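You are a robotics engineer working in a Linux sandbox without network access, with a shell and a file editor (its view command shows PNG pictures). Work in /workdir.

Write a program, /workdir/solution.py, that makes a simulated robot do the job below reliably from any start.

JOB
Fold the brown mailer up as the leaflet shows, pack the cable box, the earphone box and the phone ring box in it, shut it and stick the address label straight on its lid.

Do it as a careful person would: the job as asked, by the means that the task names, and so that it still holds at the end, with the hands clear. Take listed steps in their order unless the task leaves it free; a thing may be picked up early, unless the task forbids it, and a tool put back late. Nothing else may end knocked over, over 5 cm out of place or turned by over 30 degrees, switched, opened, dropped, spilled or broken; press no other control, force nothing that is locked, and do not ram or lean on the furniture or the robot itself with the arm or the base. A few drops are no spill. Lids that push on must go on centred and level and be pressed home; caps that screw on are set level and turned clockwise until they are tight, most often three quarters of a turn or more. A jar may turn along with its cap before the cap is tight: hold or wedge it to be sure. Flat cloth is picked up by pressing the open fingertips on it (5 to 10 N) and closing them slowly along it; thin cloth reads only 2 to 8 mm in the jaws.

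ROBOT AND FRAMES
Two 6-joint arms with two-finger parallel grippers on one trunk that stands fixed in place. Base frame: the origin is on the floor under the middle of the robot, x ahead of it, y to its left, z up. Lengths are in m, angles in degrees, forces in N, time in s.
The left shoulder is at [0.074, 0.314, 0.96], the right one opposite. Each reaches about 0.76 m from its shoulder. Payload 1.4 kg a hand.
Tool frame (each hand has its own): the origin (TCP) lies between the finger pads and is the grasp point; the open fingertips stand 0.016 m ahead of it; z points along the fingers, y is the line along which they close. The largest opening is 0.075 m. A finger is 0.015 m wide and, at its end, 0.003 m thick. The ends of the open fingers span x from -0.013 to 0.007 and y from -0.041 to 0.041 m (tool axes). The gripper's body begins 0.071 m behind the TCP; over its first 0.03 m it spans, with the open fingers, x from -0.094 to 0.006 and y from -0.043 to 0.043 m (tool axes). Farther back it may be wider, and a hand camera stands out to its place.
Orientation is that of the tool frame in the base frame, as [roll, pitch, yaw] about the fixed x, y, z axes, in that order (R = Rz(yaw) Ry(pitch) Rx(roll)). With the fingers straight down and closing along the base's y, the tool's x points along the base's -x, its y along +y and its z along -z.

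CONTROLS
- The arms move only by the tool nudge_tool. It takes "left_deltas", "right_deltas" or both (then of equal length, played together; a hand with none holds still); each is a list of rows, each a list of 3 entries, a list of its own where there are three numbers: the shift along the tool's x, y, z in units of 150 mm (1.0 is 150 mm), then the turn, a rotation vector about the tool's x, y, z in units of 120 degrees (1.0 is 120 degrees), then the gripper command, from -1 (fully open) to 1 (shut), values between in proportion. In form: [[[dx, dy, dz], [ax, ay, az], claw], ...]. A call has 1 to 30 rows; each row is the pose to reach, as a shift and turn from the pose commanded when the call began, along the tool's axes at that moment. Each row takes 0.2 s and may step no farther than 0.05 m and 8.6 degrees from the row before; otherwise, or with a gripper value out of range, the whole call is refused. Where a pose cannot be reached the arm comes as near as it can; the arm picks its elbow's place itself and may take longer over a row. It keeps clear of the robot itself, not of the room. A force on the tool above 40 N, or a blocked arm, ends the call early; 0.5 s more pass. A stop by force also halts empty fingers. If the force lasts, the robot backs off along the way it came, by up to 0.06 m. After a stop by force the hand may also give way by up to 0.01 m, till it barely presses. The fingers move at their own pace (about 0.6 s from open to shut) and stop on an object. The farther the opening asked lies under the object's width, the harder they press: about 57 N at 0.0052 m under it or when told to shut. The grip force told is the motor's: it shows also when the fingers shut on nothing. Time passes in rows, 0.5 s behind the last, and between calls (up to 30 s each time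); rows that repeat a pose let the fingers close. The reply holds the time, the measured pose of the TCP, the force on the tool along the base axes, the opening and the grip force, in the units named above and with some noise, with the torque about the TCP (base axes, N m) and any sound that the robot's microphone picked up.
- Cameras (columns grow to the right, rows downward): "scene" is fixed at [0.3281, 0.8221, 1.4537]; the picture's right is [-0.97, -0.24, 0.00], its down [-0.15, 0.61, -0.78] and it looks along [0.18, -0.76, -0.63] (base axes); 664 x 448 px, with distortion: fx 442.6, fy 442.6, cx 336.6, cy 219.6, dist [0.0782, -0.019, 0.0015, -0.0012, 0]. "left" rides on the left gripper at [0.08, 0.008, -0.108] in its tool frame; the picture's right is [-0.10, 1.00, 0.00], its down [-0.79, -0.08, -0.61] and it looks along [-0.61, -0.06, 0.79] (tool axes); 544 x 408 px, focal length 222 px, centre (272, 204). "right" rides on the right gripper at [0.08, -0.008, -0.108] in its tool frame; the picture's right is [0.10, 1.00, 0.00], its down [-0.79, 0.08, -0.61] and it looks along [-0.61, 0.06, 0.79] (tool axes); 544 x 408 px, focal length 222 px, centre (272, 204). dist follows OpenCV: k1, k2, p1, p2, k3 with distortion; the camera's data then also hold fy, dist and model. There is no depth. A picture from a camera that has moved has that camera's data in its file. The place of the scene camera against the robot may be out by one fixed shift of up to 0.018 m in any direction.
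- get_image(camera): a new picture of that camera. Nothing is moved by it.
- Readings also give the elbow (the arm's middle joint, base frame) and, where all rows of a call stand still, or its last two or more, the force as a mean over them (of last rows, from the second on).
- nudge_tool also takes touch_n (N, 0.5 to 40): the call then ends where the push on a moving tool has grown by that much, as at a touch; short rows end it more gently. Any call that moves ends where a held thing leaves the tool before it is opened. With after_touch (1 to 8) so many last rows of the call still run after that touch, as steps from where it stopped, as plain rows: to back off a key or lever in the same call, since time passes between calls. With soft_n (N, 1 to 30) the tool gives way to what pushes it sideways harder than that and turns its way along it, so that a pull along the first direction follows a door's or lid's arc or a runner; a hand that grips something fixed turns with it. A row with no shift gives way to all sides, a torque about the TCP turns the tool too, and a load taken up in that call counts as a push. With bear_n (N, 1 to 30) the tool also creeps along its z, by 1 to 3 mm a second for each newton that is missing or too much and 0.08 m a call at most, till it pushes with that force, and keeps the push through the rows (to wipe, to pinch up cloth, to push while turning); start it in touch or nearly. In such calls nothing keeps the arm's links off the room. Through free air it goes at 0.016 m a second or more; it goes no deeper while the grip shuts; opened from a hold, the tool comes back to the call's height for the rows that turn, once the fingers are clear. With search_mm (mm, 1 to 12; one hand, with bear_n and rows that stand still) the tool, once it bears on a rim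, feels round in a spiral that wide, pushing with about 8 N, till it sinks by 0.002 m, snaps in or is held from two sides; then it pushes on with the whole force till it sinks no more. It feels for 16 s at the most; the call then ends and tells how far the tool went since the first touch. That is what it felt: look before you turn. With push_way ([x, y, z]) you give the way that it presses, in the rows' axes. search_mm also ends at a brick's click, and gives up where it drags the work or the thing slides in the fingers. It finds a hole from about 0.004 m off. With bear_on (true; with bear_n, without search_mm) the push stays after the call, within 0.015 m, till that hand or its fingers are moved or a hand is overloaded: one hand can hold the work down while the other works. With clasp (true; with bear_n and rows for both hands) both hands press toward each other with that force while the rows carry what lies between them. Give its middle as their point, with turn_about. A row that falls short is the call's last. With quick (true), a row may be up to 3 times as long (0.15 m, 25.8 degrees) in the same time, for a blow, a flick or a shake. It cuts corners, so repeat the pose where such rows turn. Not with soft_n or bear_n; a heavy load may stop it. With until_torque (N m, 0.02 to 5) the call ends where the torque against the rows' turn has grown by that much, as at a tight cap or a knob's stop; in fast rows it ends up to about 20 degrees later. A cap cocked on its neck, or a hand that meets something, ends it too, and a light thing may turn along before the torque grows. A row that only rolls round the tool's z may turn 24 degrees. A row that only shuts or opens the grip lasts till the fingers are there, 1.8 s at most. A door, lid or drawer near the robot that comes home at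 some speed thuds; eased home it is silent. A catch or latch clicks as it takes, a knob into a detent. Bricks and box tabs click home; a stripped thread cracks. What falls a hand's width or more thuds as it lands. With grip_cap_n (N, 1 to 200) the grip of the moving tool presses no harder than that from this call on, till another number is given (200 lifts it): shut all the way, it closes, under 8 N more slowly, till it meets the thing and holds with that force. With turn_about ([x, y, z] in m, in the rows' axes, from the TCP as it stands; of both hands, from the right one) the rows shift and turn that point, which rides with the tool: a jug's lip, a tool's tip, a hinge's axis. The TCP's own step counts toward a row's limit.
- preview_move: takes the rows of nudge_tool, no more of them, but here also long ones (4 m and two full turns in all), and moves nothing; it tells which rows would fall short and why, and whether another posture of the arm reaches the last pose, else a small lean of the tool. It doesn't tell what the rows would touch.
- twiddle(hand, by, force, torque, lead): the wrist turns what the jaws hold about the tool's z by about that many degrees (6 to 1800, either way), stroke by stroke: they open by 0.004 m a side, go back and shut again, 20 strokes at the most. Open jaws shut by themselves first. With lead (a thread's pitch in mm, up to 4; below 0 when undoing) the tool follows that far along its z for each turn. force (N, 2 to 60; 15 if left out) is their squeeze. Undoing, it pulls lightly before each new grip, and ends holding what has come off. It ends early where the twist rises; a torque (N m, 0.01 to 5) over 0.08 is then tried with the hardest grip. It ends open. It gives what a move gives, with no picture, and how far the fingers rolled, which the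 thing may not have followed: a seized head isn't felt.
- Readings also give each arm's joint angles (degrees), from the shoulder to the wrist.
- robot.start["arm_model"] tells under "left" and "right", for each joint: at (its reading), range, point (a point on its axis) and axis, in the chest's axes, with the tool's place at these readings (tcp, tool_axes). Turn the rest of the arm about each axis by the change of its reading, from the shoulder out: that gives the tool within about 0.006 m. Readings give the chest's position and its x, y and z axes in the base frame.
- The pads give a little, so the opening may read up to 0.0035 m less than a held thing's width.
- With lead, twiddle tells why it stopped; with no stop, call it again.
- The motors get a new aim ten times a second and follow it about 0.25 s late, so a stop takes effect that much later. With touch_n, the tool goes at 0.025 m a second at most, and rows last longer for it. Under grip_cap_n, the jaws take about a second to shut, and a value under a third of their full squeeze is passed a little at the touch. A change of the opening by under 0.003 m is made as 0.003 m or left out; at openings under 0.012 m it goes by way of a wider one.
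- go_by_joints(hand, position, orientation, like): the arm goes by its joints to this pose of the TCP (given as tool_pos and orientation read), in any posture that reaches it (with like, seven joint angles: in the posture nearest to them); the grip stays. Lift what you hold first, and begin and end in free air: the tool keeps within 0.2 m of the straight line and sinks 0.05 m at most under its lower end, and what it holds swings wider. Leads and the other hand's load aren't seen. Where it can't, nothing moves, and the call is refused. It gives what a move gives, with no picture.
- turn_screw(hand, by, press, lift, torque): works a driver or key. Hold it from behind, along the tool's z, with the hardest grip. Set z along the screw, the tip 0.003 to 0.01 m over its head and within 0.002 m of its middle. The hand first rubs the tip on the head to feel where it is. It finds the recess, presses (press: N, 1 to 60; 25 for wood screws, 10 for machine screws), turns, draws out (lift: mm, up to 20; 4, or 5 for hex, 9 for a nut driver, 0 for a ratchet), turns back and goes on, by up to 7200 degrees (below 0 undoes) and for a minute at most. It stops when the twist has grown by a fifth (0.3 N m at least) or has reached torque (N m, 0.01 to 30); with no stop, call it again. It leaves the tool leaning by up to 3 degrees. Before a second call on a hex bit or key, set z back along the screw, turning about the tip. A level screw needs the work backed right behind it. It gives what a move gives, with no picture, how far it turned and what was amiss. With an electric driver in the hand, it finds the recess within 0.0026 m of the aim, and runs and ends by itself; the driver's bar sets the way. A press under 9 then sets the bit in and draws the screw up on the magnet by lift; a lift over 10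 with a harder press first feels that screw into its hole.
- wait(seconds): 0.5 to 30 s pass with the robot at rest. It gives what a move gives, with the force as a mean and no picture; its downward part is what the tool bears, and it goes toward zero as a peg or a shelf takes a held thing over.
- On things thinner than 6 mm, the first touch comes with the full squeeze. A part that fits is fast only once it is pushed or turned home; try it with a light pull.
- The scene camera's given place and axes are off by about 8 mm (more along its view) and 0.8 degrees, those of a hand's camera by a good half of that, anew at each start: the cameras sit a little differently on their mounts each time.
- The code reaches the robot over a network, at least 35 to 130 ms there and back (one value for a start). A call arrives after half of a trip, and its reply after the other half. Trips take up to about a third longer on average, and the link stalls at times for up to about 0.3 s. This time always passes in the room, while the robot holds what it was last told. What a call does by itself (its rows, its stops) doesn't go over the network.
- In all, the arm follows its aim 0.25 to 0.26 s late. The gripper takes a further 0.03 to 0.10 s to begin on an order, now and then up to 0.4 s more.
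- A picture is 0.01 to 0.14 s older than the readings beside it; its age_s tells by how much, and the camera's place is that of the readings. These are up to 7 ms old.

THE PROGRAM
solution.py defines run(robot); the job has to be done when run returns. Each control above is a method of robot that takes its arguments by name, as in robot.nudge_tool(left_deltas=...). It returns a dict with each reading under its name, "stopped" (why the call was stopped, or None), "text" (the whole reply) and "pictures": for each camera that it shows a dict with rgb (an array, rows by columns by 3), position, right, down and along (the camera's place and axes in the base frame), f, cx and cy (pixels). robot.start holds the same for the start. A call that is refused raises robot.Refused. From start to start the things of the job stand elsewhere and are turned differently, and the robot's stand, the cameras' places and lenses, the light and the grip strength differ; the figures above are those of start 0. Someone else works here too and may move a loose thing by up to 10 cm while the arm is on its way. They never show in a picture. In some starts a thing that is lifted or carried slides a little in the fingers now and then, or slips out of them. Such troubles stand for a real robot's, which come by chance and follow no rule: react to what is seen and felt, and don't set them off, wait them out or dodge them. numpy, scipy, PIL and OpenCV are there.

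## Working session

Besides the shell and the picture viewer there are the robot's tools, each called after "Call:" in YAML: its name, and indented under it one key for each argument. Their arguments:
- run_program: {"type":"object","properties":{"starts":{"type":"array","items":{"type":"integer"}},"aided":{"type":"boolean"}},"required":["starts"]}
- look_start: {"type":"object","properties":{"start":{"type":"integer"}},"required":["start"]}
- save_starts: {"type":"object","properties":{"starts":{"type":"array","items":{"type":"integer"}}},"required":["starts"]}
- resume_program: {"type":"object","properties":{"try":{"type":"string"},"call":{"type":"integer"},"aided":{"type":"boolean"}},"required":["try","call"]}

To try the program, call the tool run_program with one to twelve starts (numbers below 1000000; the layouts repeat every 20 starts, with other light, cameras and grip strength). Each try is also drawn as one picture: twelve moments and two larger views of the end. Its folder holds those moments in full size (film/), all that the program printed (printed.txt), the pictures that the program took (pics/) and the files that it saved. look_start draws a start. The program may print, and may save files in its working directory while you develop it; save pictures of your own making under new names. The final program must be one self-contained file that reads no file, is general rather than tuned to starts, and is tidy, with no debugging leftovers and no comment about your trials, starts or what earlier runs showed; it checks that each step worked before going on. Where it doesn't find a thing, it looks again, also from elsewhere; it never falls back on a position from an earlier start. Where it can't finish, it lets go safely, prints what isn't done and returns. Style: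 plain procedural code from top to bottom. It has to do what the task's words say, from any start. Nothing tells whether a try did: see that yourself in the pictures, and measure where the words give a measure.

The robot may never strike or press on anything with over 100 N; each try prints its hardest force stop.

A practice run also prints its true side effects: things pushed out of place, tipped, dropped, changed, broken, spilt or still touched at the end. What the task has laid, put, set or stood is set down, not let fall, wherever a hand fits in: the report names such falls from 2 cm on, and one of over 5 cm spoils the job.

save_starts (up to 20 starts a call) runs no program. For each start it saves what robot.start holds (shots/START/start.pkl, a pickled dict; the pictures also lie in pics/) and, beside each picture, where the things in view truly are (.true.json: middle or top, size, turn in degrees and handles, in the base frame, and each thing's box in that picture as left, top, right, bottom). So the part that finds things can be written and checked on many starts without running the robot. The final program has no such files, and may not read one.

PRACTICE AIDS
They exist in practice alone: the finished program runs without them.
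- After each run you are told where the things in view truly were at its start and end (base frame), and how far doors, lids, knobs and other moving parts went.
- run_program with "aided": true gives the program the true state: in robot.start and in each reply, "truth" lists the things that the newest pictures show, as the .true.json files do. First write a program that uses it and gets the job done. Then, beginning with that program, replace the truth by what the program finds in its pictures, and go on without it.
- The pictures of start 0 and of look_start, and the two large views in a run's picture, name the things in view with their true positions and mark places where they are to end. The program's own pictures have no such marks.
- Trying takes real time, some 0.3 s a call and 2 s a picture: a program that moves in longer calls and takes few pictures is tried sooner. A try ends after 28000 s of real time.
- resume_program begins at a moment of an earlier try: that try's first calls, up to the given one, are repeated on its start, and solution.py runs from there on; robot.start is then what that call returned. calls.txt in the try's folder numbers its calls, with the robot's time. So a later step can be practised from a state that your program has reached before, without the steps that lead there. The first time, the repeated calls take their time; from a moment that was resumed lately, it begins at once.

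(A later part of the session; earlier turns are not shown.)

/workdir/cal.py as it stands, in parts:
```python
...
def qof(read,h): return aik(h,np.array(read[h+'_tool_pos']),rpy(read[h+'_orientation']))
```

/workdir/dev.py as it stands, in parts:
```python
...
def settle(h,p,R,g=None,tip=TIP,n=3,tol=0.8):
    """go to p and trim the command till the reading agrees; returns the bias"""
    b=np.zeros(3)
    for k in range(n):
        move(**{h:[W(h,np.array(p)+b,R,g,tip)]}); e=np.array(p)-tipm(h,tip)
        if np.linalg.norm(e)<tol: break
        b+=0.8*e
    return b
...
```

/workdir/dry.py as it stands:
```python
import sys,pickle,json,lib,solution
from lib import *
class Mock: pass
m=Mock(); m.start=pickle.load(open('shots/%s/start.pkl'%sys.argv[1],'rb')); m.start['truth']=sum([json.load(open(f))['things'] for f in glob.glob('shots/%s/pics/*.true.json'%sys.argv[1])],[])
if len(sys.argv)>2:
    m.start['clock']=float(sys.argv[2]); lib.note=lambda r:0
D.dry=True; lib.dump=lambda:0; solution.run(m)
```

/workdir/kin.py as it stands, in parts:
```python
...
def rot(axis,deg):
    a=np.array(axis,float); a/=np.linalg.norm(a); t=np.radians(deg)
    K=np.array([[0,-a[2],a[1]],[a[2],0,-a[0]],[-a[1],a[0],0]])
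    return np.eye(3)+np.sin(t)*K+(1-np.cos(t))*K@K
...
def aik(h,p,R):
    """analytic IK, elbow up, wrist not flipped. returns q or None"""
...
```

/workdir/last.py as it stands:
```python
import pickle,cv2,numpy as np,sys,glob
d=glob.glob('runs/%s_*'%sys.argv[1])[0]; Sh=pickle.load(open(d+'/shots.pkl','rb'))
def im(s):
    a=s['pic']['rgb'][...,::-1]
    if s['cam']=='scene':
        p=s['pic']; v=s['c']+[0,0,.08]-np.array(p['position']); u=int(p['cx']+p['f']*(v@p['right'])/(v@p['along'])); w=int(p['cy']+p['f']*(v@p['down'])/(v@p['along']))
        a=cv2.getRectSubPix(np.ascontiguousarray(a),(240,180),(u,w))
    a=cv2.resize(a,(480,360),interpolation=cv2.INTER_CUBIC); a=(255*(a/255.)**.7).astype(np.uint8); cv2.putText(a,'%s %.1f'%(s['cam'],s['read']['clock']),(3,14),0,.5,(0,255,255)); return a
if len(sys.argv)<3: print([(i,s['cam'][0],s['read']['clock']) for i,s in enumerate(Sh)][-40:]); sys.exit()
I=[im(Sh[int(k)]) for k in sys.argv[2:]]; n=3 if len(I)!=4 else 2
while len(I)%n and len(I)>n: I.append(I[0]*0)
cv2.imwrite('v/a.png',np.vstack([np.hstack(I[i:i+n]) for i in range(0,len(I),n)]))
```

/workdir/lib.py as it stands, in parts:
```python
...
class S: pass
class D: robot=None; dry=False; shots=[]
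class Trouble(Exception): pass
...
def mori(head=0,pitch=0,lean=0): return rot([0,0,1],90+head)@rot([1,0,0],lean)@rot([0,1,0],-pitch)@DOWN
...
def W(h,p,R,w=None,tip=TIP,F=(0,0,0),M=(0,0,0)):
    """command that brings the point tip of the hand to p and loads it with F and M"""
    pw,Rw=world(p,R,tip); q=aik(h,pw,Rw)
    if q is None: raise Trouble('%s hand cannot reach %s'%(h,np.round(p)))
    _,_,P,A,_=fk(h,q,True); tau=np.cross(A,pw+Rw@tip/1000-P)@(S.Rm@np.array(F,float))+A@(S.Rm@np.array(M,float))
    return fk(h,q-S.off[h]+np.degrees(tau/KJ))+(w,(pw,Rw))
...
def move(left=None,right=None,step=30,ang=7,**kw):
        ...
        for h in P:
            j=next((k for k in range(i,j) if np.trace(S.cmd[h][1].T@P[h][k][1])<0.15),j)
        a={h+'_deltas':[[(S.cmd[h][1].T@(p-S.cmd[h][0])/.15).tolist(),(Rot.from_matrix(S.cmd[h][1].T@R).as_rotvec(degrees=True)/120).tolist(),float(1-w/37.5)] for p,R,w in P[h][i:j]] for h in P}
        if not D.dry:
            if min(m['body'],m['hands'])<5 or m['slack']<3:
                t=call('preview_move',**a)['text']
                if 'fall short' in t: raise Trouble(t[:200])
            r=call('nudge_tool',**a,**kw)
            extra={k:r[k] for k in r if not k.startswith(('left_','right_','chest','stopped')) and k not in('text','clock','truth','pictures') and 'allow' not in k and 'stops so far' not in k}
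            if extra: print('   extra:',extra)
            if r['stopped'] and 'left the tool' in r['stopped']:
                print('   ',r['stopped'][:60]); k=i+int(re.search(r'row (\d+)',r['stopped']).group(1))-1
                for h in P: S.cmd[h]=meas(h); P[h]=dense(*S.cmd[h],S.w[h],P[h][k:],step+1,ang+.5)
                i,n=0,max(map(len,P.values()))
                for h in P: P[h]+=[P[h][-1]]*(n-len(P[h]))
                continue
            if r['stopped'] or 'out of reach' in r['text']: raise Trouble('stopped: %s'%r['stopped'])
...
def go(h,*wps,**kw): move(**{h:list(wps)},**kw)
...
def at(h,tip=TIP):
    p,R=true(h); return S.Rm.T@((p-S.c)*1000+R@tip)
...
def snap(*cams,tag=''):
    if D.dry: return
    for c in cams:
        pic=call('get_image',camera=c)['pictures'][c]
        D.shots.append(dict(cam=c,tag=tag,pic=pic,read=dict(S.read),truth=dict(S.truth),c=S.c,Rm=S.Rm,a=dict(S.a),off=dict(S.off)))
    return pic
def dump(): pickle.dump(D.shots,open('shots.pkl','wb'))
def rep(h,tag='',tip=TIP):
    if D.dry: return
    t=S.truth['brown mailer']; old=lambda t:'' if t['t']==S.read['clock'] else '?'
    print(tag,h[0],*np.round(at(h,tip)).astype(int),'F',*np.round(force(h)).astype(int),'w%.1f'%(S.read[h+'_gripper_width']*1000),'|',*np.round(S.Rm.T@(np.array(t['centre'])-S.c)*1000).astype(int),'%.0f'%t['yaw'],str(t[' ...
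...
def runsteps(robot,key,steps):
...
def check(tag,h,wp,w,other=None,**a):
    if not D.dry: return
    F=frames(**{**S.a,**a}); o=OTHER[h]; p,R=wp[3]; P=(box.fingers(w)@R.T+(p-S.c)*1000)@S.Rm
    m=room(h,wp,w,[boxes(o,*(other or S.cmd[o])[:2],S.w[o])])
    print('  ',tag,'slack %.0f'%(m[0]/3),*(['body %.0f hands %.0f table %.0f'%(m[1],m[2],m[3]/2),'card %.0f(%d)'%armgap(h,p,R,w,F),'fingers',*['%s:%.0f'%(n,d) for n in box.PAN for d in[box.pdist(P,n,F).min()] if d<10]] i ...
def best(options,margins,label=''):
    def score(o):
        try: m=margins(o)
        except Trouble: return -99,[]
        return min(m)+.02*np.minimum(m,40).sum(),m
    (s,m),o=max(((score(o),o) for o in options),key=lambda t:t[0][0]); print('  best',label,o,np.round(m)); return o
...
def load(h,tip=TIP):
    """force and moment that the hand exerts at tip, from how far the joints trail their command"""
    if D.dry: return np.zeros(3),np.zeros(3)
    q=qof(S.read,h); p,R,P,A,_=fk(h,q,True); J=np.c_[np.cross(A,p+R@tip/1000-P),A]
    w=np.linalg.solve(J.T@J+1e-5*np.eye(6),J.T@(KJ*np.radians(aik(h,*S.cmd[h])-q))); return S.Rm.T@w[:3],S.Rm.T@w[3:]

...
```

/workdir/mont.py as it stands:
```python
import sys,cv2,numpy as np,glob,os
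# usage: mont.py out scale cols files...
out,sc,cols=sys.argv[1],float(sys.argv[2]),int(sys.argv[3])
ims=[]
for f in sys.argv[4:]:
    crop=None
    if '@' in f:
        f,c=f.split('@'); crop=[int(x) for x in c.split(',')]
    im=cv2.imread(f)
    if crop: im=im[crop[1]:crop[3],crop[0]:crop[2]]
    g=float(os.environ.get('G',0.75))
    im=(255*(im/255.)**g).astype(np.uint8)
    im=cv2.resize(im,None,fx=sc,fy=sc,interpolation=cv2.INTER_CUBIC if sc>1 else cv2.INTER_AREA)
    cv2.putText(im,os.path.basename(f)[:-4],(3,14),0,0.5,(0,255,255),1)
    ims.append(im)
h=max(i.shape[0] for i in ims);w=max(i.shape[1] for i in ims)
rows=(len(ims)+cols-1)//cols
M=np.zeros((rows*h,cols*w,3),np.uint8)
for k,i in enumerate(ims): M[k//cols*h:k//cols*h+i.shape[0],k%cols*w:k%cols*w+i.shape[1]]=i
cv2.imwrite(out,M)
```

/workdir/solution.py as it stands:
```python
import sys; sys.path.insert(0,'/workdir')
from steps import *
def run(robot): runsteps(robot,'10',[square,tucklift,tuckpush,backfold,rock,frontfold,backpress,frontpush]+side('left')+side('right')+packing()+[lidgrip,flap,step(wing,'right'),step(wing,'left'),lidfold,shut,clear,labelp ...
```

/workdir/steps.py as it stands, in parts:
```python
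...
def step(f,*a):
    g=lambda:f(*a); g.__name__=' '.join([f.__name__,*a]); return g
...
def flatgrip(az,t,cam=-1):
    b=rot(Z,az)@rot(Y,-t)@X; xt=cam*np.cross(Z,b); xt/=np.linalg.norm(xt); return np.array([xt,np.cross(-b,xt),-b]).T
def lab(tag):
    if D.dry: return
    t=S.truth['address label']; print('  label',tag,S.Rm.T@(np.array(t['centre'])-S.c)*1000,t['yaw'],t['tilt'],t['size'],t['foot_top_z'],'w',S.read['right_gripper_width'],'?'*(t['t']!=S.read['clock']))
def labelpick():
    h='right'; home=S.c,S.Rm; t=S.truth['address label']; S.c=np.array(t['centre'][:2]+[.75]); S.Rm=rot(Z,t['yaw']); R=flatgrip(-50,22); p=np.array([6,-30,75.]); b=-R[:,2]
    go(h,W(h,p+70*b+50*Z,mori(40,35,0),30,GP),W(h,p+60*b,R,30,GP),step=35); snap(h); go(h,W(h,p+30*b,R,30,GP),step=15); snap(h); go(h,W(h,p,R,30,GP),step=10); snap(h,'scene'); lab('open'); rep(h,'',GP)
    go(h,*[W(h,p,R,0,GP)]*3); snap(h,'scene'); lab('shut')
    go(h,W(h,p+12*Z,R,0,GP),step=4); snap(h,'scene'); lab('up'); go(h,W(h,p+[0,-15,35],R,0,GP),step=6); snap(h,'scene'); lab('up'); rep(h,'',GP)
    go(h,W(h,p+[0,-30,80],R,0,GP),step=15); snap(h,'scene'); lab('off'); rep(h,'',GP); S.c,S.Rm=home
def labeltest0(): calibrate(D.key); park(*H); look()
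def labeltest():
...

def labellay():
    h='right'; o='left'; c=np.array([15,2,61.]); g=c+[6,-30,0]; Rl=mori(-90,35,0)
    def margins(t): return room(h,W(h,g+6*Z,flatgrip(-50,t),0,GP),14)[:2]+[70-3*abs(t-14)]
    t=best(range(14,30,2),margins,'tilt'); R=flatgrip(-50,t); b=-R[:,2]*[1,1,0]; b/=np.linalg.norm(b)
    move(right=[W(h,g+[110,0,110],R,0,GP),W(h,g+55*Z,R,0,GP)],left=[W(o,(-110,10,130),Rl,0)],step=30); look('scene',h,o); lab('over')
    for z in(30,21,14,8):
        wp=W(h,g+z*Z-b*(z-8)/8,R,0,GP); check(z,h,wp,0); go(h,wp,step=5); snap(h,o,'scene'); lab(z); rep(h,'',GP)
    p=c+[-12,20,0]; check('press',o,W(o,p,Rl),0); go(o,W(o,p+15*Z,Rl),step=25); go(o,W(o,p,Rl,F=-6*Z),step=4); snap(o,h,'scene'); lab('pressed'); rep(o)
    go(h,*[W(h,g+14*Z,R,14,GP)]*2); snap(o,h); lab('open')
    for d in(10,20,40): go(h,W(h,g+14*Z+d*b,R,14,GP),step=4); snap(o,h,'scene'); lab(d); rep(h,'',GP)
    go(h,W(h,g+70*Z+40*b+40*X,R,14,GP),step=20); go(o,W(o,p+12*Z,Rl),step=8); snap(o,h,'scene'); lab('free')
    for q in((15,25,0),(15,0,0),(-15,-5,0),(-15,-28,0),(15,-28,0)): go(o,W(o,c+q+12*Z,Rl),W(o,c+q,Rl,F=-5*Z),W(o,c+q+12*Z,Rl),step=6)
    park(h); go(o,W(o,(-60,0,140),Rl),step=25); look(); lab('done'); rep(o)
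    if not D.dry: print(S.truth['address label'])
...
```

```bash
cd /workdir; cut -c1-130 runs/083_start10/printed.txt | grep -v "^[0-9]* now" | head -40
```

```text
resumed /workdir/st/10_501.20.pkl 501.2
== before <lambda> call 296
  best pick (-49.0, 34) [202. 199.  60.]
lifted l 0 -26 79 F 1 1 -2 w39.2 | 162 -324 1 -90 0 | bw=89 fw=89?
down l -38 3 13 F 0 -1 0 w39.2 | 0 1 1 -90 0 | bw=89 fw=90
  placed [-37.   2.  11.] 90.0 0
off l -36 -31 119 F -1 0 -1 w46.2 | 0 0 1 -90 0 | bw=89 fw=90
== before <lambda> call 320
  best pick (-147.0, 37) [165. 134.  50.]
lifted l 0 -37 75 F -3 1 -1 w60.8 | 305 128 1 -90 0 | bw=89? fw=90?
down l 22 18 15 F -1 0 0 w60.8 | 0 0 1 -90 0 | bw=89 fw=90
  placed [24. 24. 11.] 179.0 0
off l 22 -39 117 F 0 1 -1 w67.8 | 0 0 1 -90 0 | bw=89 fw=90
== before <lambda> call 339
  best pick (-136.0, 24) [123.  95.  60.]
  best pick (-136.0, 24) [156. 123.  60.]
lifted l -1 -24 77 F 0 0 -1 w49.6 | 305 46 1 -90 0 | bw=89 fw=90?
down l 22 -17 13 F -1 -1 -1 w49.6 | 0 0 1 -90 0 | bw=89 fw=90
  placed [ 23. -16.  11.] 179.0 0
off l 22 -35 118 F 0 0 -1 w56.6 | 0 0 1 -90 0 | bw=89 fw=90
== before lidgrip call 362
held l -61 50 102 F -1 0 0 w2.2 | 0 0 2 -91 0 | bw=90
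== before flap call 370
held r 26 48 149 F -1 -1 4 w59.9 | 2 -2 1 -91 0 | bw=90 lid=2 tuck=115
off r 157 85 205 F -1 3 1 w59.9 | 0 0 2 -91 0 | bw=90 tuck=66
== before wing right call 391
pinched r 56 47 107 F -1 -1 0 w5.0 | 0 0 2 -91 0 | bw=89 rwing=172 tuck=66
== before wing left call 408
pinched l -62 46 110 F -1 0 -1 w3.9 | 0 0 3 -92 2 | bw=90? lwing=172 rwing=172 tuck=66
== before lidfold call 428
  best yaw -101 [26. 16. 18.]
folded l -61 4 85 F 0 -3 6 w3.9 | 3 -4 2 -97 1 | bw=91 lid=50 lwing=172 rwing=103 tuck=66
(51, 75) r 0 -57 109 F 1 -1 1 w0.0 | 3 -4 2 -97 1? | bw=91 lid=51 lwing=172 rwing=103 tuck=75
(51, 88) r 3 -50 98 F 0 -2 1 w0.0 | 3 -4 2 -97 1? | bw=91 lid=52 lwing=172 rwing=103 tuck=96
(51, 100) r 4 -43 95 F 1 -4 2 w0.0 | 3 -4 1 -98 0 | bw=91 lid=52 lwing=172 rwing=103 tuck=110
(51, 110) r 3 -38 93 F 2 -5 2 w0.0 | 3 -3 1 -98 0 | bw=91 lid=53 lwing=172 rwing=103 tuck=116
(52, 120) r 0 -32 91 F 2 -7 2 w0.0 | -1 4 1 -96 0 | bw=91 lid=54 lwing=172 rwing=103 tuck=116
(56, 120) r -1 -33 86 F 2 -6 2 w0.0 | -2 6 2 -95 0 | bw=91 lid=57 lwing=172 rwing=103 tuck=116
(60, 120) r 0 -33 83 F 1 -5 -1 w0.0 | -2 8 3 -95 1 | bw=91 lid=61 lwing=172 rwing=103 tuck=116
(64, 118) r 0 -35 78 F 0 -6 -1 w0.0 | -2 8 3 -95 1 | bw=91 lid=65 lwing=172 rwing=103 tuck=116
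```

```bash
cd /workdir && cut -c1-150 runs/083_start10/printed.txt | sed -n '/before shut/,/before labellay/p'; python3 - <<'E'
import pickle
Sh=pickle.load(open('/workdir/runs/083_start10/shots.pkl','rb'))
print([(i,s['cam'][0],s['read']['clock']) for i,s in enumerate(Sh) if 700<s['read']['clock']<735])
E
```

```text
== before shut call 455
on r 8 -29 93 F 0 2 2 w0.0 | 0 0 3 -95 1? | bw=91 lid=69 lwing=172 rwing=103 tuck=104
free r 8 -29 93 F 0 0 3 w0.0 | 0 0 3 -95 1? | bw=91 lid=68 lwing=103 rwing=103 tuck=104
(74, 4) r 10 -32 85 F 0 1 3 w0.0 | 0 0 3 -95 1? | bw=91? lid=74 lwing=103 rwing=103 tuck=102
(80, 4.5) r 13 -35 74 F 0 1 2 w0.0 | 0 0 3 -95 1? | bw=91? lid=82 lwing=103 rwing=103 tuck=97
(86, 5) r 13 -35 63 F 0 1 2 w0.0 | 0 0 3 -95 1? | bw=91 lid=90 lwing=103 rwing=103 tuck=89
(90, 7) r 14 -35 60 F 3 -1 9 w0.0 | 0 0 3 -95 1? | bw=91 lid=92 lwing=103 rwing=103 tuck=88
(90, 12) r 16 -35 59 F 2 -1 12 w0.0 | 0 0 3 -95 1? | bw=91 lid=92 lwing=103 rwing=103 tuck=88
off r 42 -34 141 F 0 0 -1 w0.0 | 0 0 3 -95 1? | bw=91 lid=92 lwing=103 rwing=103 tuck=88
== before clear call 478
== before labelpick call 480
  label open [-2. -4. 90.] -90.0 63 [0.056, 0.078, 0.0] [0.804, 0.876] w 0.03 
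 r 3 -26 83 F 0 0 0 w30.0 | -442 -103 3 -95 1? | bw=91 lid=92 lwing=103 rwing=103? tuck=88?
  label shut [ -7. -14.  43.] -90.0 92 [0.056, 0.078, 0.0] [0.75, 0.837] w 0.0 
  label up [-14. -19.  39.] -90.0 83 [0.056, 0.078, 0.0] [0.75, 0.828] w 0.0 
  label up [-14. -19.  39.] -90.0 83 [0.056, 0.078, 0.0] [0.75, 0.828] w 0.0 
 r 3 -40 110 F 2 0 0 w0.0 | -442 -103 3 -95 1? | bw=91 lid=92 lwing=103 rwing=103? tuck=88?
  label off [-14. -19.  39.] -90.0 83 [0.056, 0.078, 0.0] [0.75, 0.828] w 0.0 
 r 4 -58 155 F 0 0 -1 w0.0 | -442 -103 3 -95 1? | bw=91 lid=92 lwing=103 rwing=103? tuck=88?
== before labellay call 500
[(82, 'r', 704.8), (83, 'r', 706.1), (84, 'r', 707.6), (85, 's', 707.6), (86, 'r', 709.2), (87, 's', 709.2), (88, 'r', 710.9), (89, 's', 710.9), (90, 'r', 712.7), (91, 's', 712.7), (92, 'r', 714.3), (93, 's', 714.3), (94, 's', 719.7), (95, 'r', 719.7), (96, 'l', 719.7), (97, 'r', 722.0), (98, 'l', 722.0), (99, 's', 722.0), (100, 'r', 723.4), (101, 'l', 723.4), (102, 's', 723.4), (103, 'r', 724.7), (104, 'l', 724.7), (105, 's', 724.7), (106, 'r', 726.1), (107, 'l', 726.1), (108, 's', 726.1), (109, 'l', 730.8), (110, 'r', 730.8), (111, 's', 730.8), (112, 'l', 732.1), (113, 'r', 732.1), (114, 'l', 733.6), (115, 'r', 733.6), (116, 's', 733.6)]
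```

```bash
cd /workdir && python3 last.py 083 82 83 84 85 86 87
```

```text
(no output)
```

View /workdir/v/a.png

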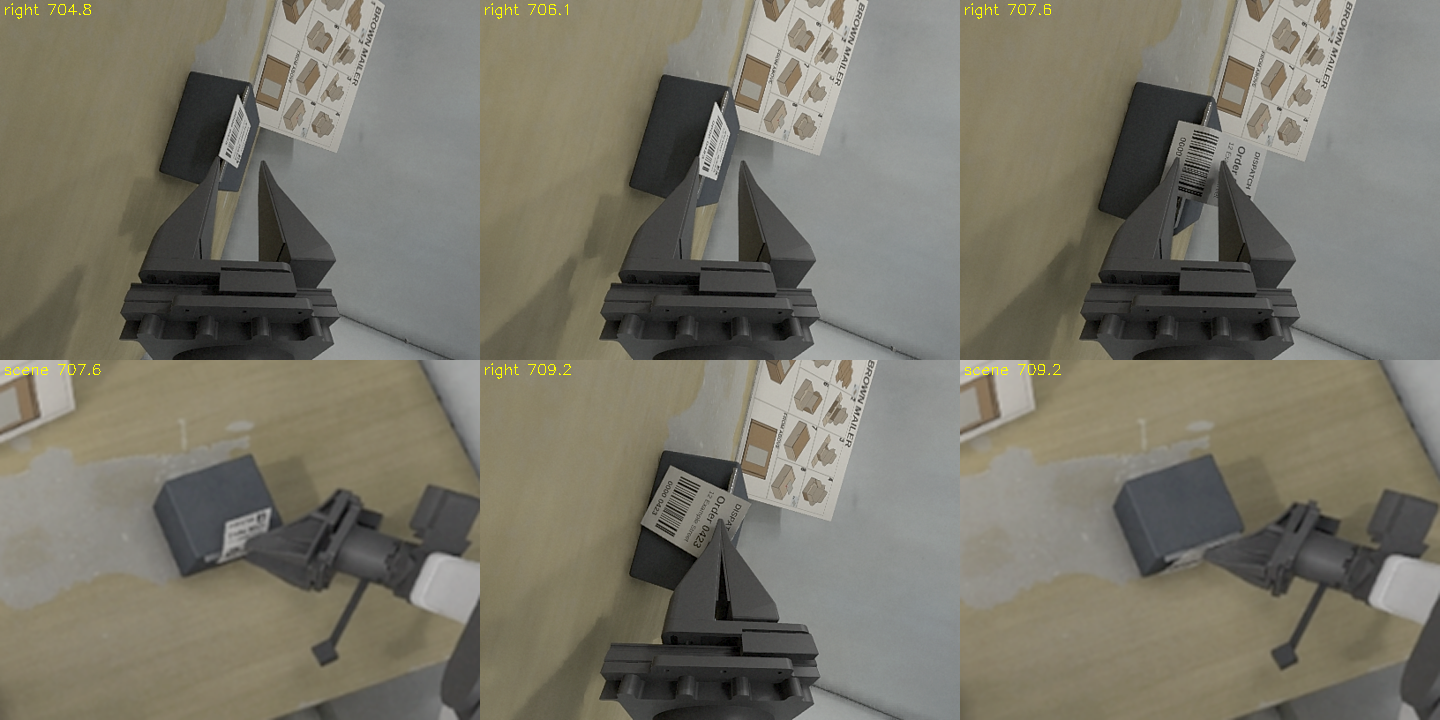

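```bash
cd /workdir && python3 - <<'E'
s=open('lib.py').read()
s=s.replace("class D: robot=None; dry=False; shots=[]","class D: robot=None; dry=False; shots=[]; log=[]")
s=s.replace("            extra={k:r[k]","            for h in P: D.log.append((h,[aik(h,*x[:2]) for x in P[h][i:j]],qof(S.read,h),r[h+'_ft_force'],S.read['clock']))\n            extra={k:r[k]")
s=s.replace("def dump(): pickle.dump(D.shots,open('shots.pkl','wb'))","def dump(): pickle.dump(D.shots,open('shots.pkl','wb')); pickle.dump(D.log,open('log.pkl','wb'))")
s+='''def settle(h,p,R,w=None,tip=TIP):
    e=np.zeros(3)
    for _ in range(3):
        go(h,W(h,p+e,R,w,tip),step=12); d=p-at(h,tip)
        if np.linalg.norm(d)<2: break
        e=e+.8*d
    return e
'''
open('lib.py','w').write(s)
s=open('steps.py').read()
a=s.index('def labelpick'); b=s.index('def labeltest0')
s=s[:a]+'''def labelpick():
    h='right'; home=S.c,S.Rm; t=S.truth['address label']; S.c=np.array(t['centre'][:2]+[.75]); S.Rm=rot(Z,t['yaw']); R=flatgrip(-50,22); p=np.array([6,-30,77.]); b=rot(Z,-50)@X
    go(h,W(h,p+70*b+70*Z,mori(40,35,0),50,GP),W(h,p+50*b+10*Z,R,50,GP),step=35); e=settle(h,p+40*b,R,50,GP); snap(h); rep(h,e,GP); go(h,W(h,p+e,R,50,GP),step=10); snap(h,'scene'); lab('open'); rep(h,'',GP)
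    go(h,*[W(h,p+e,R,w,GP) for w in(30,15,0,0)]); snap(h,'scene'); lab('shut')
    go(h,W(h,p+12*Z,R,0,GP),step=4); go(h,W(h,p+[0,-15,35],R,0,GP),W(h,p+[0,-30,80],R,0,GP),step=12); snap(h,'scene'); lab('off'); rep(h,'',GP); S.c,S.Rm=home
'''+s[b:]
s=s.replace("def labellay():\n    h='right'; o='left'; c=np.array([15,2,61.])","def labellay(top=61.,ts=range(14,30,2)):\n    h='right'; o='left'; c=np.array([15,2,top])").replace("best(range(14,30,2),margins","best(ts,margins")
s=s.replace("wp=W(h,g+z*Z-b*(z-8)/8,R,0,GP); check(z,h,wp,0); go(h,wp,step=5); snap","wp=W(h,g+z*Z-b*(z-8)/8,R,0,GP); check(z,h,wp,0); e=settle(h,g+z*Z-b*(z-8)/8,R,0,GP); snap").replace("    p=c+[-12,20,0]; check('press'","    g=g+e; p=c+[-12,20,0]; check('press'")
open('steps.py','w').write(s)
open('solution.py','w').write('''import sys; sys.path.insert(0,'/workdir')
from steps import *
def run(robot): runsteps(robot,'10',[labeltest0,labelpick,step(lambda:labellay(3.,[34]))])
''')
E
python3 dry.py 10 | cut -c1-150
```

```text
== labeltest0
== labelpick
== <lambda>
  best tilt 34 [61. 59. 10.]
   30 slack 27 body 72 hands 117 table 38 card 27(3) fingers
   21 slack 24 body 71 hands 124 table 29 card 20(3) fingers
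   14 slack 22 body 66 hands 130 table 22 card 15(3) fingers base:5
   8 slack 21 body 61 hands 135 table 16 card 11(3) fingers base:-1
   press slack 58 body 240 hands 24 table 31 card 23(5) fingers base:-1
  !! ['right'] {'slack': 22, 'body': 66, 'hands': 4}
== end
```

Call:
run_program:
  starts: [10]
  aided: true

```text
start 10: the program ran to its end; ended at 79 s after 86 calls; force stops 0; side effects: none; picture: runs/084_start10/film.png
truly, at the start (base frame, m): brown mailer middle [0.42, -0.037, 0.751], turned -96.0 degrees; cable box middle [0.519, 0.364, 0.762], turned 41.0 degrees; brown mailer inside top [0.424, -0.037, 0.753], turned -96.0 degrees; earphone box middle [0.568, 0.303, 0.762], turned 33.0 degrees; phone ring box middle [0.616, 0.242, 0.762], turned 44.0 degrees; address label middle [0.511, -0.415, 0.825], turned -90.0 degrees; brown mailer right front ear middle [0.33, -0.135, 0.751], turned to -0.0 degrees (shut 90.0, open 0.0); brown mailer front wall middle [0.34, -0.028, 0.751], turned to 0.0 degrees (shut 90.0, open 0.0); brown mailer right outer wall middle [0.407, -0.153, 0.751], turned to -0.0 degrees (shut 90.0, open 0.0); brown mailer right wall top middle [0.404, -0.185, 0.751], turned to -0.0 degrees (shut 90.0, open 0.0); brown mailer right inner wall middle [0.4, -0.217, 0.751], turned to -0.0 degrees (shut 90.0, open 0.0); brown mailer left front ear middle [0.353, 0.079, 0.751], turned to -0.0 degrees (shut 90.0, open 0.0); brown mailer right back ear middle [0.487, -0.152, 0.751], turned to 0.0 degrees (shut 90.0, open 0.0); brown mailer back wall middle [0.5, -0.045, 0.751], turned to -0.0 degrees (shut 90.0, open 0.0); brown mailer left outer wall middle [0.433, 0.08, 0.751], turned to -0.0 degrees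 (shut 90.0, open 0.0); brown mailer left wall top middle [0.436, 0.112, 0.751], turned to -0.0 degrees (shut 90.0, open 0.0)
truly, at the end (base frame, m): brown mailer middle [0.424, -0.034, 0.752], turned -97.0 degrees; cable box middle [0.519, 0.364, 0.762], turned 41.0 degrees; brown mailer inside top [0.428, -0.034, 0.753], turned -97.0 degrees; earphone box middle [0.568, 0.303, 0.762], turned 33.0 degrees; phone ring box middle [0.616, 0.242, 0.762], turned 44.0 degrees; address label middle [0.426, -0.046, 0.753], turned -90.0 degrees; brown mailer left outer wall middle [0.437, 0.083, 0.752], turned to 0.0 degrees (shut 90.0, open 0.0); brown mailer left front ear middle [0.358, 0.082, 0.752], turned to 0.0 degrees (shut 90.0, open 0.0); brown mailer left wall top middle [0.441, 0.115, 0.752], turned to -0.0 degrees (shut 90.0, open 0.0); brown mailer left back ear middle [0.515, 0.064, 0.752], turned to 0.0 degrees (shut 90.0, open 0.0); brown mailer front wall middle [0.344, -0.025, 0.752], turned to 0.0 degrees (shut 90.0, open 0.0); brown mailer back wall middle [0.504, -0.043, 0.752], turned to 0.0 degrees (shut 90.0, open 0.0); brown mailer left inner wall middle [0.445, 0.146, 0.752], turned to -0.0 degrees (shut 90.0, open 0.0); brown mailer left lid wing middle [0.594, 0.045, 0.752], turned to 0.0 degrees (shut 90.0, open 0.0); brown mailer lid middle [0.582, -0.052, 0.752], turned to -0.0 degrees (shut 90.0, open 0.0); brown mailer right outer wall middle [0.41, -0.151, 0.752], turned to 0.0 degrees (shut 90.0, open 0.0)
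truly, parts that move: brown mailer right front ear turns from 90 (shut) to 0 (open) degrees: -0 at the start, -0 to -0 on the way, 0 at the end; brown mailer front wall turns from 90 (shut) to 0 (open) degrees: 0 at the start, 0 to 0 on the way, 0 at the end; brown mailer right outer wall turns from 90 (shut) to 0 (open) degrees: -0 at the start, -0 to -0 on the way, 0 at the end; brown mailer right wall top turns from 90 (shut) to 0 (open) degrees: -0 at the start, -0 to -0 on the way, -0 at the end; brown mailer right inner wall turns from 90 (shut) to 0 (open) degrees: -0 at the start, -0 to -0 on the way, -0 at the end; brown mailer left front ear turns from 90 (shut) to 0 (open) degrees: -0 at the start, -0 to -0 on the way, 0 at the end; brown mailer right back ear turns from 90 (shut) to 0 (open) degrees: 0 at the start, 0 to 0 on the way, 0 at the end; brown mailer back wall turns from 90 (shut) to 0 (open) degrees: -0 at the start, -0 to -0 on the way, 0 at the end
== before labeltest0 call 1
== before labelpick call 6
[-1.475  1.419 -2.68 ] r 31 -60 77 F 0 0 0 w50.1 | -378 -91 1 -96 0 |
  label open [ 0.  0. 75.] -90.0 0 [0.056, 0.078, 0.0] [0.825, 0.826] w 0.0501 
 r 5 -30 75 F 0 0 -1 w50.1 | -378 -91 1 -96 0 |
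  label shut [-1.  2. 82.] -87.0 11 [0.056, 0.078, 0.0] [0.825, 0.84] w 0.0003 
  label off [ -2. -31. 144.] -86.0 26 [0.056, 0.078, 0.0] [0.874, 0.914] w 0.0003 
 r 4 -59 155 F 1 2 0 w0.3 | -378 -91 1 -96 0 |
== before <lambda> call 22
  best tilt 34 [61. 59. 10.]
  label over [16.121 -0.317 37.   ] -89.0 38 [0.056, 0.078, 0.0] [0.758, 0.816] w 0.0003 
  label 30 [10.522  5.128 23.   ] -88.0 26 [0.056, 0.078, 0.0] [0.753, 0.792] w 0.0003 
 r 20 -26 33 F 0 -2 -1 w0.3 | 0 0 1 -96 0 |
  label 21 [ 9.632  4.029 18.   ] -89.0 22 [0.056, 0.078, 0.0] [0.753, 0.783] w 0.0003 
 r 21 -26 24 F 1 0 1 w0.3 | 0 0 1 -96 0 |
  label 14 [ 8.533  4.919 15.   ] -89.0 20 [0.056, 0.078, 0.0] [0.753, 0.777] w 0.0003 
 r 20 -26 19 F 1 -1 2 w0.3 | -1 1 1 -96 0 |
  label 8 [ 5.131  8.583 14.   ] -90.0 18 [0.056, 0.078, 0.0] [0.753, 0.775] w 0.0003 
 r 18 -23 17 F 0 0 4 w0.3 | -3 4 1 -97 0 |
  label pressed [ 5.131  8.583 14.   ] -90.0 18 [0.056, 0.078, 0.0] [0.753, 0.775] w 0.0003 
 l -1 16 6 F -1 -2 8 w0.0 | -3 4 1 -97 0 |
  label open [ 6.23   7.693 11.   ] -90.0 11 [0.056, 0.078, 0.0] [0.753, 0.769] w 0.014 
  label 10 [7.329 6.803 9.   ] -90.0 9 [0.056, 0.078, 0.0] [0.753, 0.765] w 0.0143 
 r 25 -32 20 F -1 1 1 w14.3 | -3 4 1 -97 0 |
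  label 20 [7.329 6.803 7.   ] -90.0 6 [0.056, 0.078, 0.0] [0.753, 0.76] w 0.014 
 r 32 -40 19 F -1 1 3 w14.0 | -3 4 1 -97 0 |
  label 40 [8.324 6.908 3.   ] -90.0 0 [0.056, 0.078, 0.0] [0.753, 0.754] w 0.014 
 r 44 -54 19 F 0 1 2 w14.0 | -3 4 1 -97 0 |
  label free [8.324 6.908 3.   ] -90.0 0 [0.056, 0.078, 0.0] [0.753, 0.754] w 0.0143 
  label done [11.667  3.448  3.   ] -90.0 0 [0.056, 0.078, 0.0] [0.753, 0.754] w 0.0143 
 l -55 -6 136 F -1 -1 -2 w0.0 | 0 0 2 -97 0 |
{'name': 'address label', 'centre': [0.426, -0.046, 0.753], 'size': [0.056, 0.078, 0.0], 'yaw': -90.0, 'tilt': 0, 'foot_top_z': [0.753, 0.754], 't': 77.0}
== before end call 83
```

```bash
cd /workdir && python3 last.py 084 | cut -c1-700; python3 - <<'E'
import pickle,numpy as np
np.set_printoptions(precision=2,suppress=True,linewidth=200)
L=pickle.load(open('/workdir/runs/084_start10/log.pkl','rb'))
prev={}
for h,path,q,F,t in L:
    path=np.array(path); e=q-path[-1]; d=path[-1]-(path[-2] if len(path)>1 and abs(path[-1]-path[-2]).max()>1e-3 else prev.get(h,path[0])); prev[h]=path[-1]
    if t<52: print(h[0],'%5.1f'%t,'e',e,'d',d)
E
```

```text
[(8, 'r', 19.3), (9, 's', 19.3), (10, 's', 24.3), (11, 'r', 24.3), (12, 'l', 24.3), (13, 'r', 26.7), (14, 'l', 26.7), (15, 's', 26.7), (16, 'r', 27.8), (17, 'l', 27.8), (18, 's', 27.8), (19, 'r', 30.6), (20, 'l', 30.6), (21, 's', 30.6), (22, 'r', 33.3), (23, 'l', 33.3), (24, 's', 33.3), (25, 'l', 38.7), (26, 'r', 38.7), (27, 's', 38.7), (28, 'l', 40.1), (29, 'r', 40.1), (30, 'l', 41.5), (31, 'r', 41.5), (32, 's', 41.5), (33, 'l', 43.1), (34, 'r', 43.1), (35, 's', 43.1), (36, 'l', 45.3), (37, 'r', 45.3), (38, 's', 45.3), (39, 'l', 48.9), (40, 'r', 48.9), (41, 's', 48.9), (42, 's', 77.0), (43, 'l', 77.0), (44, 'r', 77.0), (45, 's', 78.5), (46, 'l', 78.5), (47, 'r',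 78.5)]
l   2.9 e [-1.44  0.02  1.27 -1.26 -0.19 -1.3 ] d [29.32 -4.88 -1.61  6.77 -0.52  6.57]
r   2.9 e [ 0.67  0.28 -0.3  -0.37  0.23  0.75] d [ -8.06  -2.26   0.72   1.76  -0.08 -13.07]
r   9.2 e [ 0.17 -0.24 -0.39  1.24  0.15 -0.96] d [-0.51  0.29  3.73 -8.28 -1.64  9.96]
r  10.2 e [-0.08 -0.51  0.    0.41 -0.22 -0.48] d [ 0.7   0.62  0.48 -2.7   0.18  1.73]
r  11.2 e [-0.38 -0.5   0.24  0.36 -0.14 -0.26] d [ 0.05  0.39  0.1  -0.61  0.01  0.12]
r  12.0 e [-0.24 -0.49  0.14  0.4  -0.13 -0.4 ] d [ 0.24 -0.06  0.15 -0.62  0.07  0.58]
r  13.8 e [-0.17 -0.29  0.48 -0.22 -0.23  0.02] d [ 1.08  0.08  0.23 -2.39  0.48  2.29]
r  15.7 e [-0.36 -0.22 -0.23 -0.17 -1.71  0.91] d [-0.  0. -0.  0. -0. -0.]
r  17.3 e [-0.09  0.33  0.27 -0.73 -0.66  0.49] d [-0.07 -0.57 -0.05  0.75 -0.03 -0.15]
r  19.3 e [ 0.37  0.05  0.43 -0.72  0.52  1.04] d [-0.35 -1.83 -0.15  2.72 -0.13 -0.81]
l  24.3 e [-0.29 -0.11 -0.15  0.6   0.12 -0.02] d [ 24.29  37.17 -20.28 -28.1  -33.38 -38.34]
r  24.3 e [-0.18  0.61  0.58 -1.24 -0.24 -0.15] d [ 4.02  4.55 -2.95 -1.84  3.33  2.27]
r  25.8 e [-0.15 -0.11  0.22  0.26 -0.33 -0.15] d [ 0.02  2.61 -0.59 -2.02  0.01  0.01]
r  26.7 e [-0.35  0.    0.37 -0.3  -0.43 -0.17] d [ 0.02 -0.16 -0.33  0.49  0.02  0.01]
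r  27.8 e [-0.31 -0.36  0.    0.62 -0.39 -0.17] d [-0.05  2.88  0.1  -2.98 -0.04 -0.03]
r  28.9 e [ 0.02 -0.4   0.11  0.03 -0.17 -0.07] d [-0.02  2.13 -0.25 -1.88 -0.01 -0.01]
r  29.7 e [ 0.02 -0.43  0.16 -0.38 -0.2  -0.04] d [-0.11  0.53 -0.07 -0.46 -0.09 -0.06]
r  30.6 e [-0.03 -0.51  0.11 -0.55 -0.25 -0.04] d [-0.03  0.47  0.04 -0.51 -0.02 -0.02]
r  31.7 e [-0.12 -0.89  0.11 -0.56 -0.35 -0.05] d [ 0.12  0.82 -0.23 -0.59  0.1   0.07]
r  32.5 e [-0.05 -0.66  0.01 -2.4  -0.35  0.06] d [-0.03  1.9   0.13 -2.02 -0.03 -0.02]
r  33.3 e [-0.17 -1.13 -0.35 -2.57 -0.52  0.1 ] d [-0.09  1.73  0.39 -2.11 -0.07 -0.05]
l  35.7 e [-0.04 -0.03 -0.35  0.55 -0.34 -0.04] d [ 1.63  3.43 -2.34 -2.    0.52  1.79]
l  38.7 e [ 0.08 -2.64 -1.37  0.44 -1.41  0.41] d [-0.    0.35  0.1  -0.02  0.16  0.01]
r  40.1 e [-0.15 -0.8  -1.08 -2.79 -0.27  0.32] d [ 0.05 -0.18  1.02 -0.85  0.04  0.03]
r  41.5 e [-0.16 -1.05 -0.78 -2.84 -0.29  0.33] d [-0.07  0.1   0.73 -0.83 -0.06 -0.04]
r  43.1 e [-0.17 -0.76 -0.63 -3.28 -0.35  0.43] d [-0.08  0.16  0.71 -0.87 -0.07 -0.05]
r  45.3 e [-0.07 -1.22 -0.89 -2.57 -0.29  0.51] d [-0.1   0.29  0.69 -0.97 -0.08 -0.05]
r  47.0 e [-0.17  0.17  0.08 -0.54 -0.03 -0.1 ] d [-2.55 -6.55  1.51  5.35 -2.09 -1.49]
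l  48.9 e [-0.    0.53  0.09  0.2  -0.01  0.25] d [-0.   -0.51 -0.36 -0.02 -0.32  0.01]
```

```bash
cd /workdir && ls shots/3/pics; G=1 python3 mont.py v/a.png 0.55 4 $(for k in 0 1 2 4 5 8 12 13 14 15 18 19; do ls shots/$k/pics/*scene.png; done); python3 -c "
import pickle
s=pickle.load(open('shots/3/start.pkl','rb')); print(s.keys()); print({k:v for k,v in s['pictures']['left'].items() if k!='rgb'}); print({k:v for k,v in s['pictures']['scene'].items() if k!='rgb'})
for k in range(20):
    s=pickle.load(open('shots/%d/start.pkl'%k,'rb')); p=s['pictures']; print(k,[round(float(x),2) for x in p['scene']['position']],round(p['scene']['f']),p['scene']['rgb'].shape[:2],round(p['left']['f'],1),p['left']['rgb'].mean((0,1)).round(),p['scene']['rgb'].mean((0,1)).round(),[round(x,2) for x in s['left_tool_pos']],[round(x,2) for x in s['right_tool_pos']],[round(x,3) for x in s['chest position']])
"
```

```text
000_left.json
000_left.png
000_left.true.json
000_right.json
000_right.png
000_right.true.json
000_scene.json
000_scene.png
000_scene.true.json
dict_keys(['stopped', 'text', 'clock', 'left_tool_pos', 'left_orientation', 'left_ft_force', 'left_moment', 'left_gripper_width', 'left_finger_force', 'left_joint angles', 'left_elbow', 'right_tool_pos', 'right_orientation', 'right_ft_force', 'right_moment', 'right_gripper_width', 'right_finger_force', 'right_joint angles', 'right_elbow', 'chest position', 'chest axes', 'pictures', 'arm_model'])
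{'position': array([0.2677, 0.1958, 1.0737]), 'right': array([0.0983, 0.9951, 0.0064]), 'down': array([ 0.7861, -0.0816,  0.6126]), 'along': array([ 0.6101, -0.0552, -0.7903]), 'f': 222.2, 'cx': 272.0, 'cy': 204.0, 'age_s': 0.046}
{'position': array([ 0.1169, -0.5438,  1.6508]), 'right': array([ 0.7661, -0.6427,  0.    ]), 'down': array([-0.5269, -0.628 , -0.5727]), 'along': array([ 0.3681,  0.4387, -0.8198]), 'f': 466.9, 'cx': 336.6, 'cy': 219.6, 'fy': 466.9, 'dist': array([ 0.0782, -0.019 ,  0.0015, -0.0012,  0.    ]), 'model': 'radial', 'age_s': 0.085}
0 [0.33, 0.82, 1.45] 443 (448, 664) 222.2 [99. 92. 78.] [91. 84. 75.] [0.22, 0.51, 1.01] [0.27, -0.03, 0.97] [-0.0, 0.0, 0.96]
1 [0.19, -0.54, 1.58] 450 (448, 664) 222.2 [82. 76. 65.] [88. 86. 78.] [0.3, 0.29, 1.0] [0.3, -0.4, 0.96] [-0.0, 0.0, 0.96]
2 [-0.05, -0.55, 1.96] 597 (448, 664) 222.2 [91. 88. 78.] [92. 87. 79.] [0.21, 0.51, 1.03] [0.3, -0.4, 0.96] [-0.0, 0.0, 0.96]
3 [0.12, -0.54, 1.65] 467 (448, 664) 222.2 [99. 96. 83.] [99. 91. 79.] [0.35, 0.19, 0.97] [0.27, -0.45, 0.96] [0.0, 0.0, 0.96]
4 [0.13, 0.1, 1.8] 368 (448, 664) 222.2 [102.  98.  88.] [100. 102.  99.] [0.35, 0.19, 0.97] [0.27, -0.05, 0.97] [0.0, -0.0, 0.96]
5 [0.06, 0.19, 2.15] 597 (448, 664) 222.2 [82. 75. 62.] [89. 83. 74.] [0.3, 0.26, 0.97] [0.32, -0.09, 0.97] [0.0, -0.0, 0.96]
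6 [-0.04, 0.23, 2.13] 597 (448, 664) 222.2 [98. 93. 79.] [94. 93. 84.] [0.28, 0.28, 1.0] [0.27, -0.02, 0.97] [-0.0, 0.0, 0.96]
7 [0.18, -0.54, 1.52] 447 (448, 664) 222.2 [76. 75. 67.] [91. 89. 80.] [0.21, 0.52, 0.97] [0.27, -0.04, 0.97] [-0.0, -0.0, 0.96]
8 [0.1, 0.25, 1.79] 528 (448, 664) 222.2 [80. 79. 72.] [87. 83. 74.] [0.19, 0.63, 0.97] [0.27, 0.04, 0.97] [-0.0, -0.0, 0.96]
9 [-0.01, 0.19, 2.09] 597 (448, 664) 222.2 [78. 75. 66.] [88. 84. 77.] [0.3, 0.14, 0.97] [0.32, -0.1, 0.97] [-0.0, 0.0, 0.96]
10 [0.22, 0.04, 1.84] 442 (448, 664) 222.2 [90. 85. 76.] [87. 83. 74.] [0.24, 0.49, 0.97] [0.32, -0.09, 0.97] [0.0, 0.0, 0.96]
11 [0.2, 1.03, 1.77] 580 (448, 664) 222.2 [114. 111. 100.] [94. 95. 93.] [0.29, 0.3, 0.99] [0.27, 0.03, 0.97] [0.0, -0.0, 0.96]
12 [0.18, 0.11, 1.79] 542 (448, 664) 222.2 [101.  91.  73.] [89. 81. 65.] [0.3, 0.15, 0.97] [0.32, -0.09, 0.97] [-0.0, 0.0, 0.96]
13 [0.14, 0.02, 1.82] 492 (448, 664) 222.2 [94. 85. 69.] [92. 90. 81.] [0.34, 0.19, 0.97] [0.31, -0.12, 0.97] [0.0, 0.0, 0.96]
14 [0.09, 0.08, 1.77] 502 (448, 664) 222.2 [89. 83. 67.] [81. 80. 71.] [0.28, 0.19, 1.02] [0.27, -0.05, 0.97] [-0.0, -0.0, 0.96]
15 [-0.03, -0.27, 1.75] 537 (448, 664) 222.2 [109.  97.  81.] [102.  96.  85.] [0.32, 0.09, 0.97] [0.3, -0.14, 0.99] [0.0, 0.0, 0.96]
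16 [0.2, -0.08, 1.83] 541 (448, 664) 222.2 [90. 88. 78.] [97. 92. 77.] [0.23, 0.49, 1.03] [0.28, -0.43, 0.96] [0.0, -0.0, 0.96]
17 [-0.05, -0.52, 1.94] 597 (448, 664) 222.2 [94. 87. 74.] [81. 77. 68.] [0.3, 0.26, 1.01] [0.3, -0.4, 0.96] [0.0, 0.0, 0.96]
18 [0.07, 0.28, 1.8] 473 (448, 664) 222.2 [106. 105.  92.] [92. 92. 85.] [0.22, 0.5, 0.97] [0.32, -0.09, 0.97] [0.0, 0.0, 0.96]
19 [-0.13, 1.35, 1.85] 597 (448, 664) 222.2 [76. 72. 61.] [87. 88. 84.] [0.32, 0.32, 0.97] [0.27, -0.01, 0.99] [0.0, -0.0, 0.96]
```

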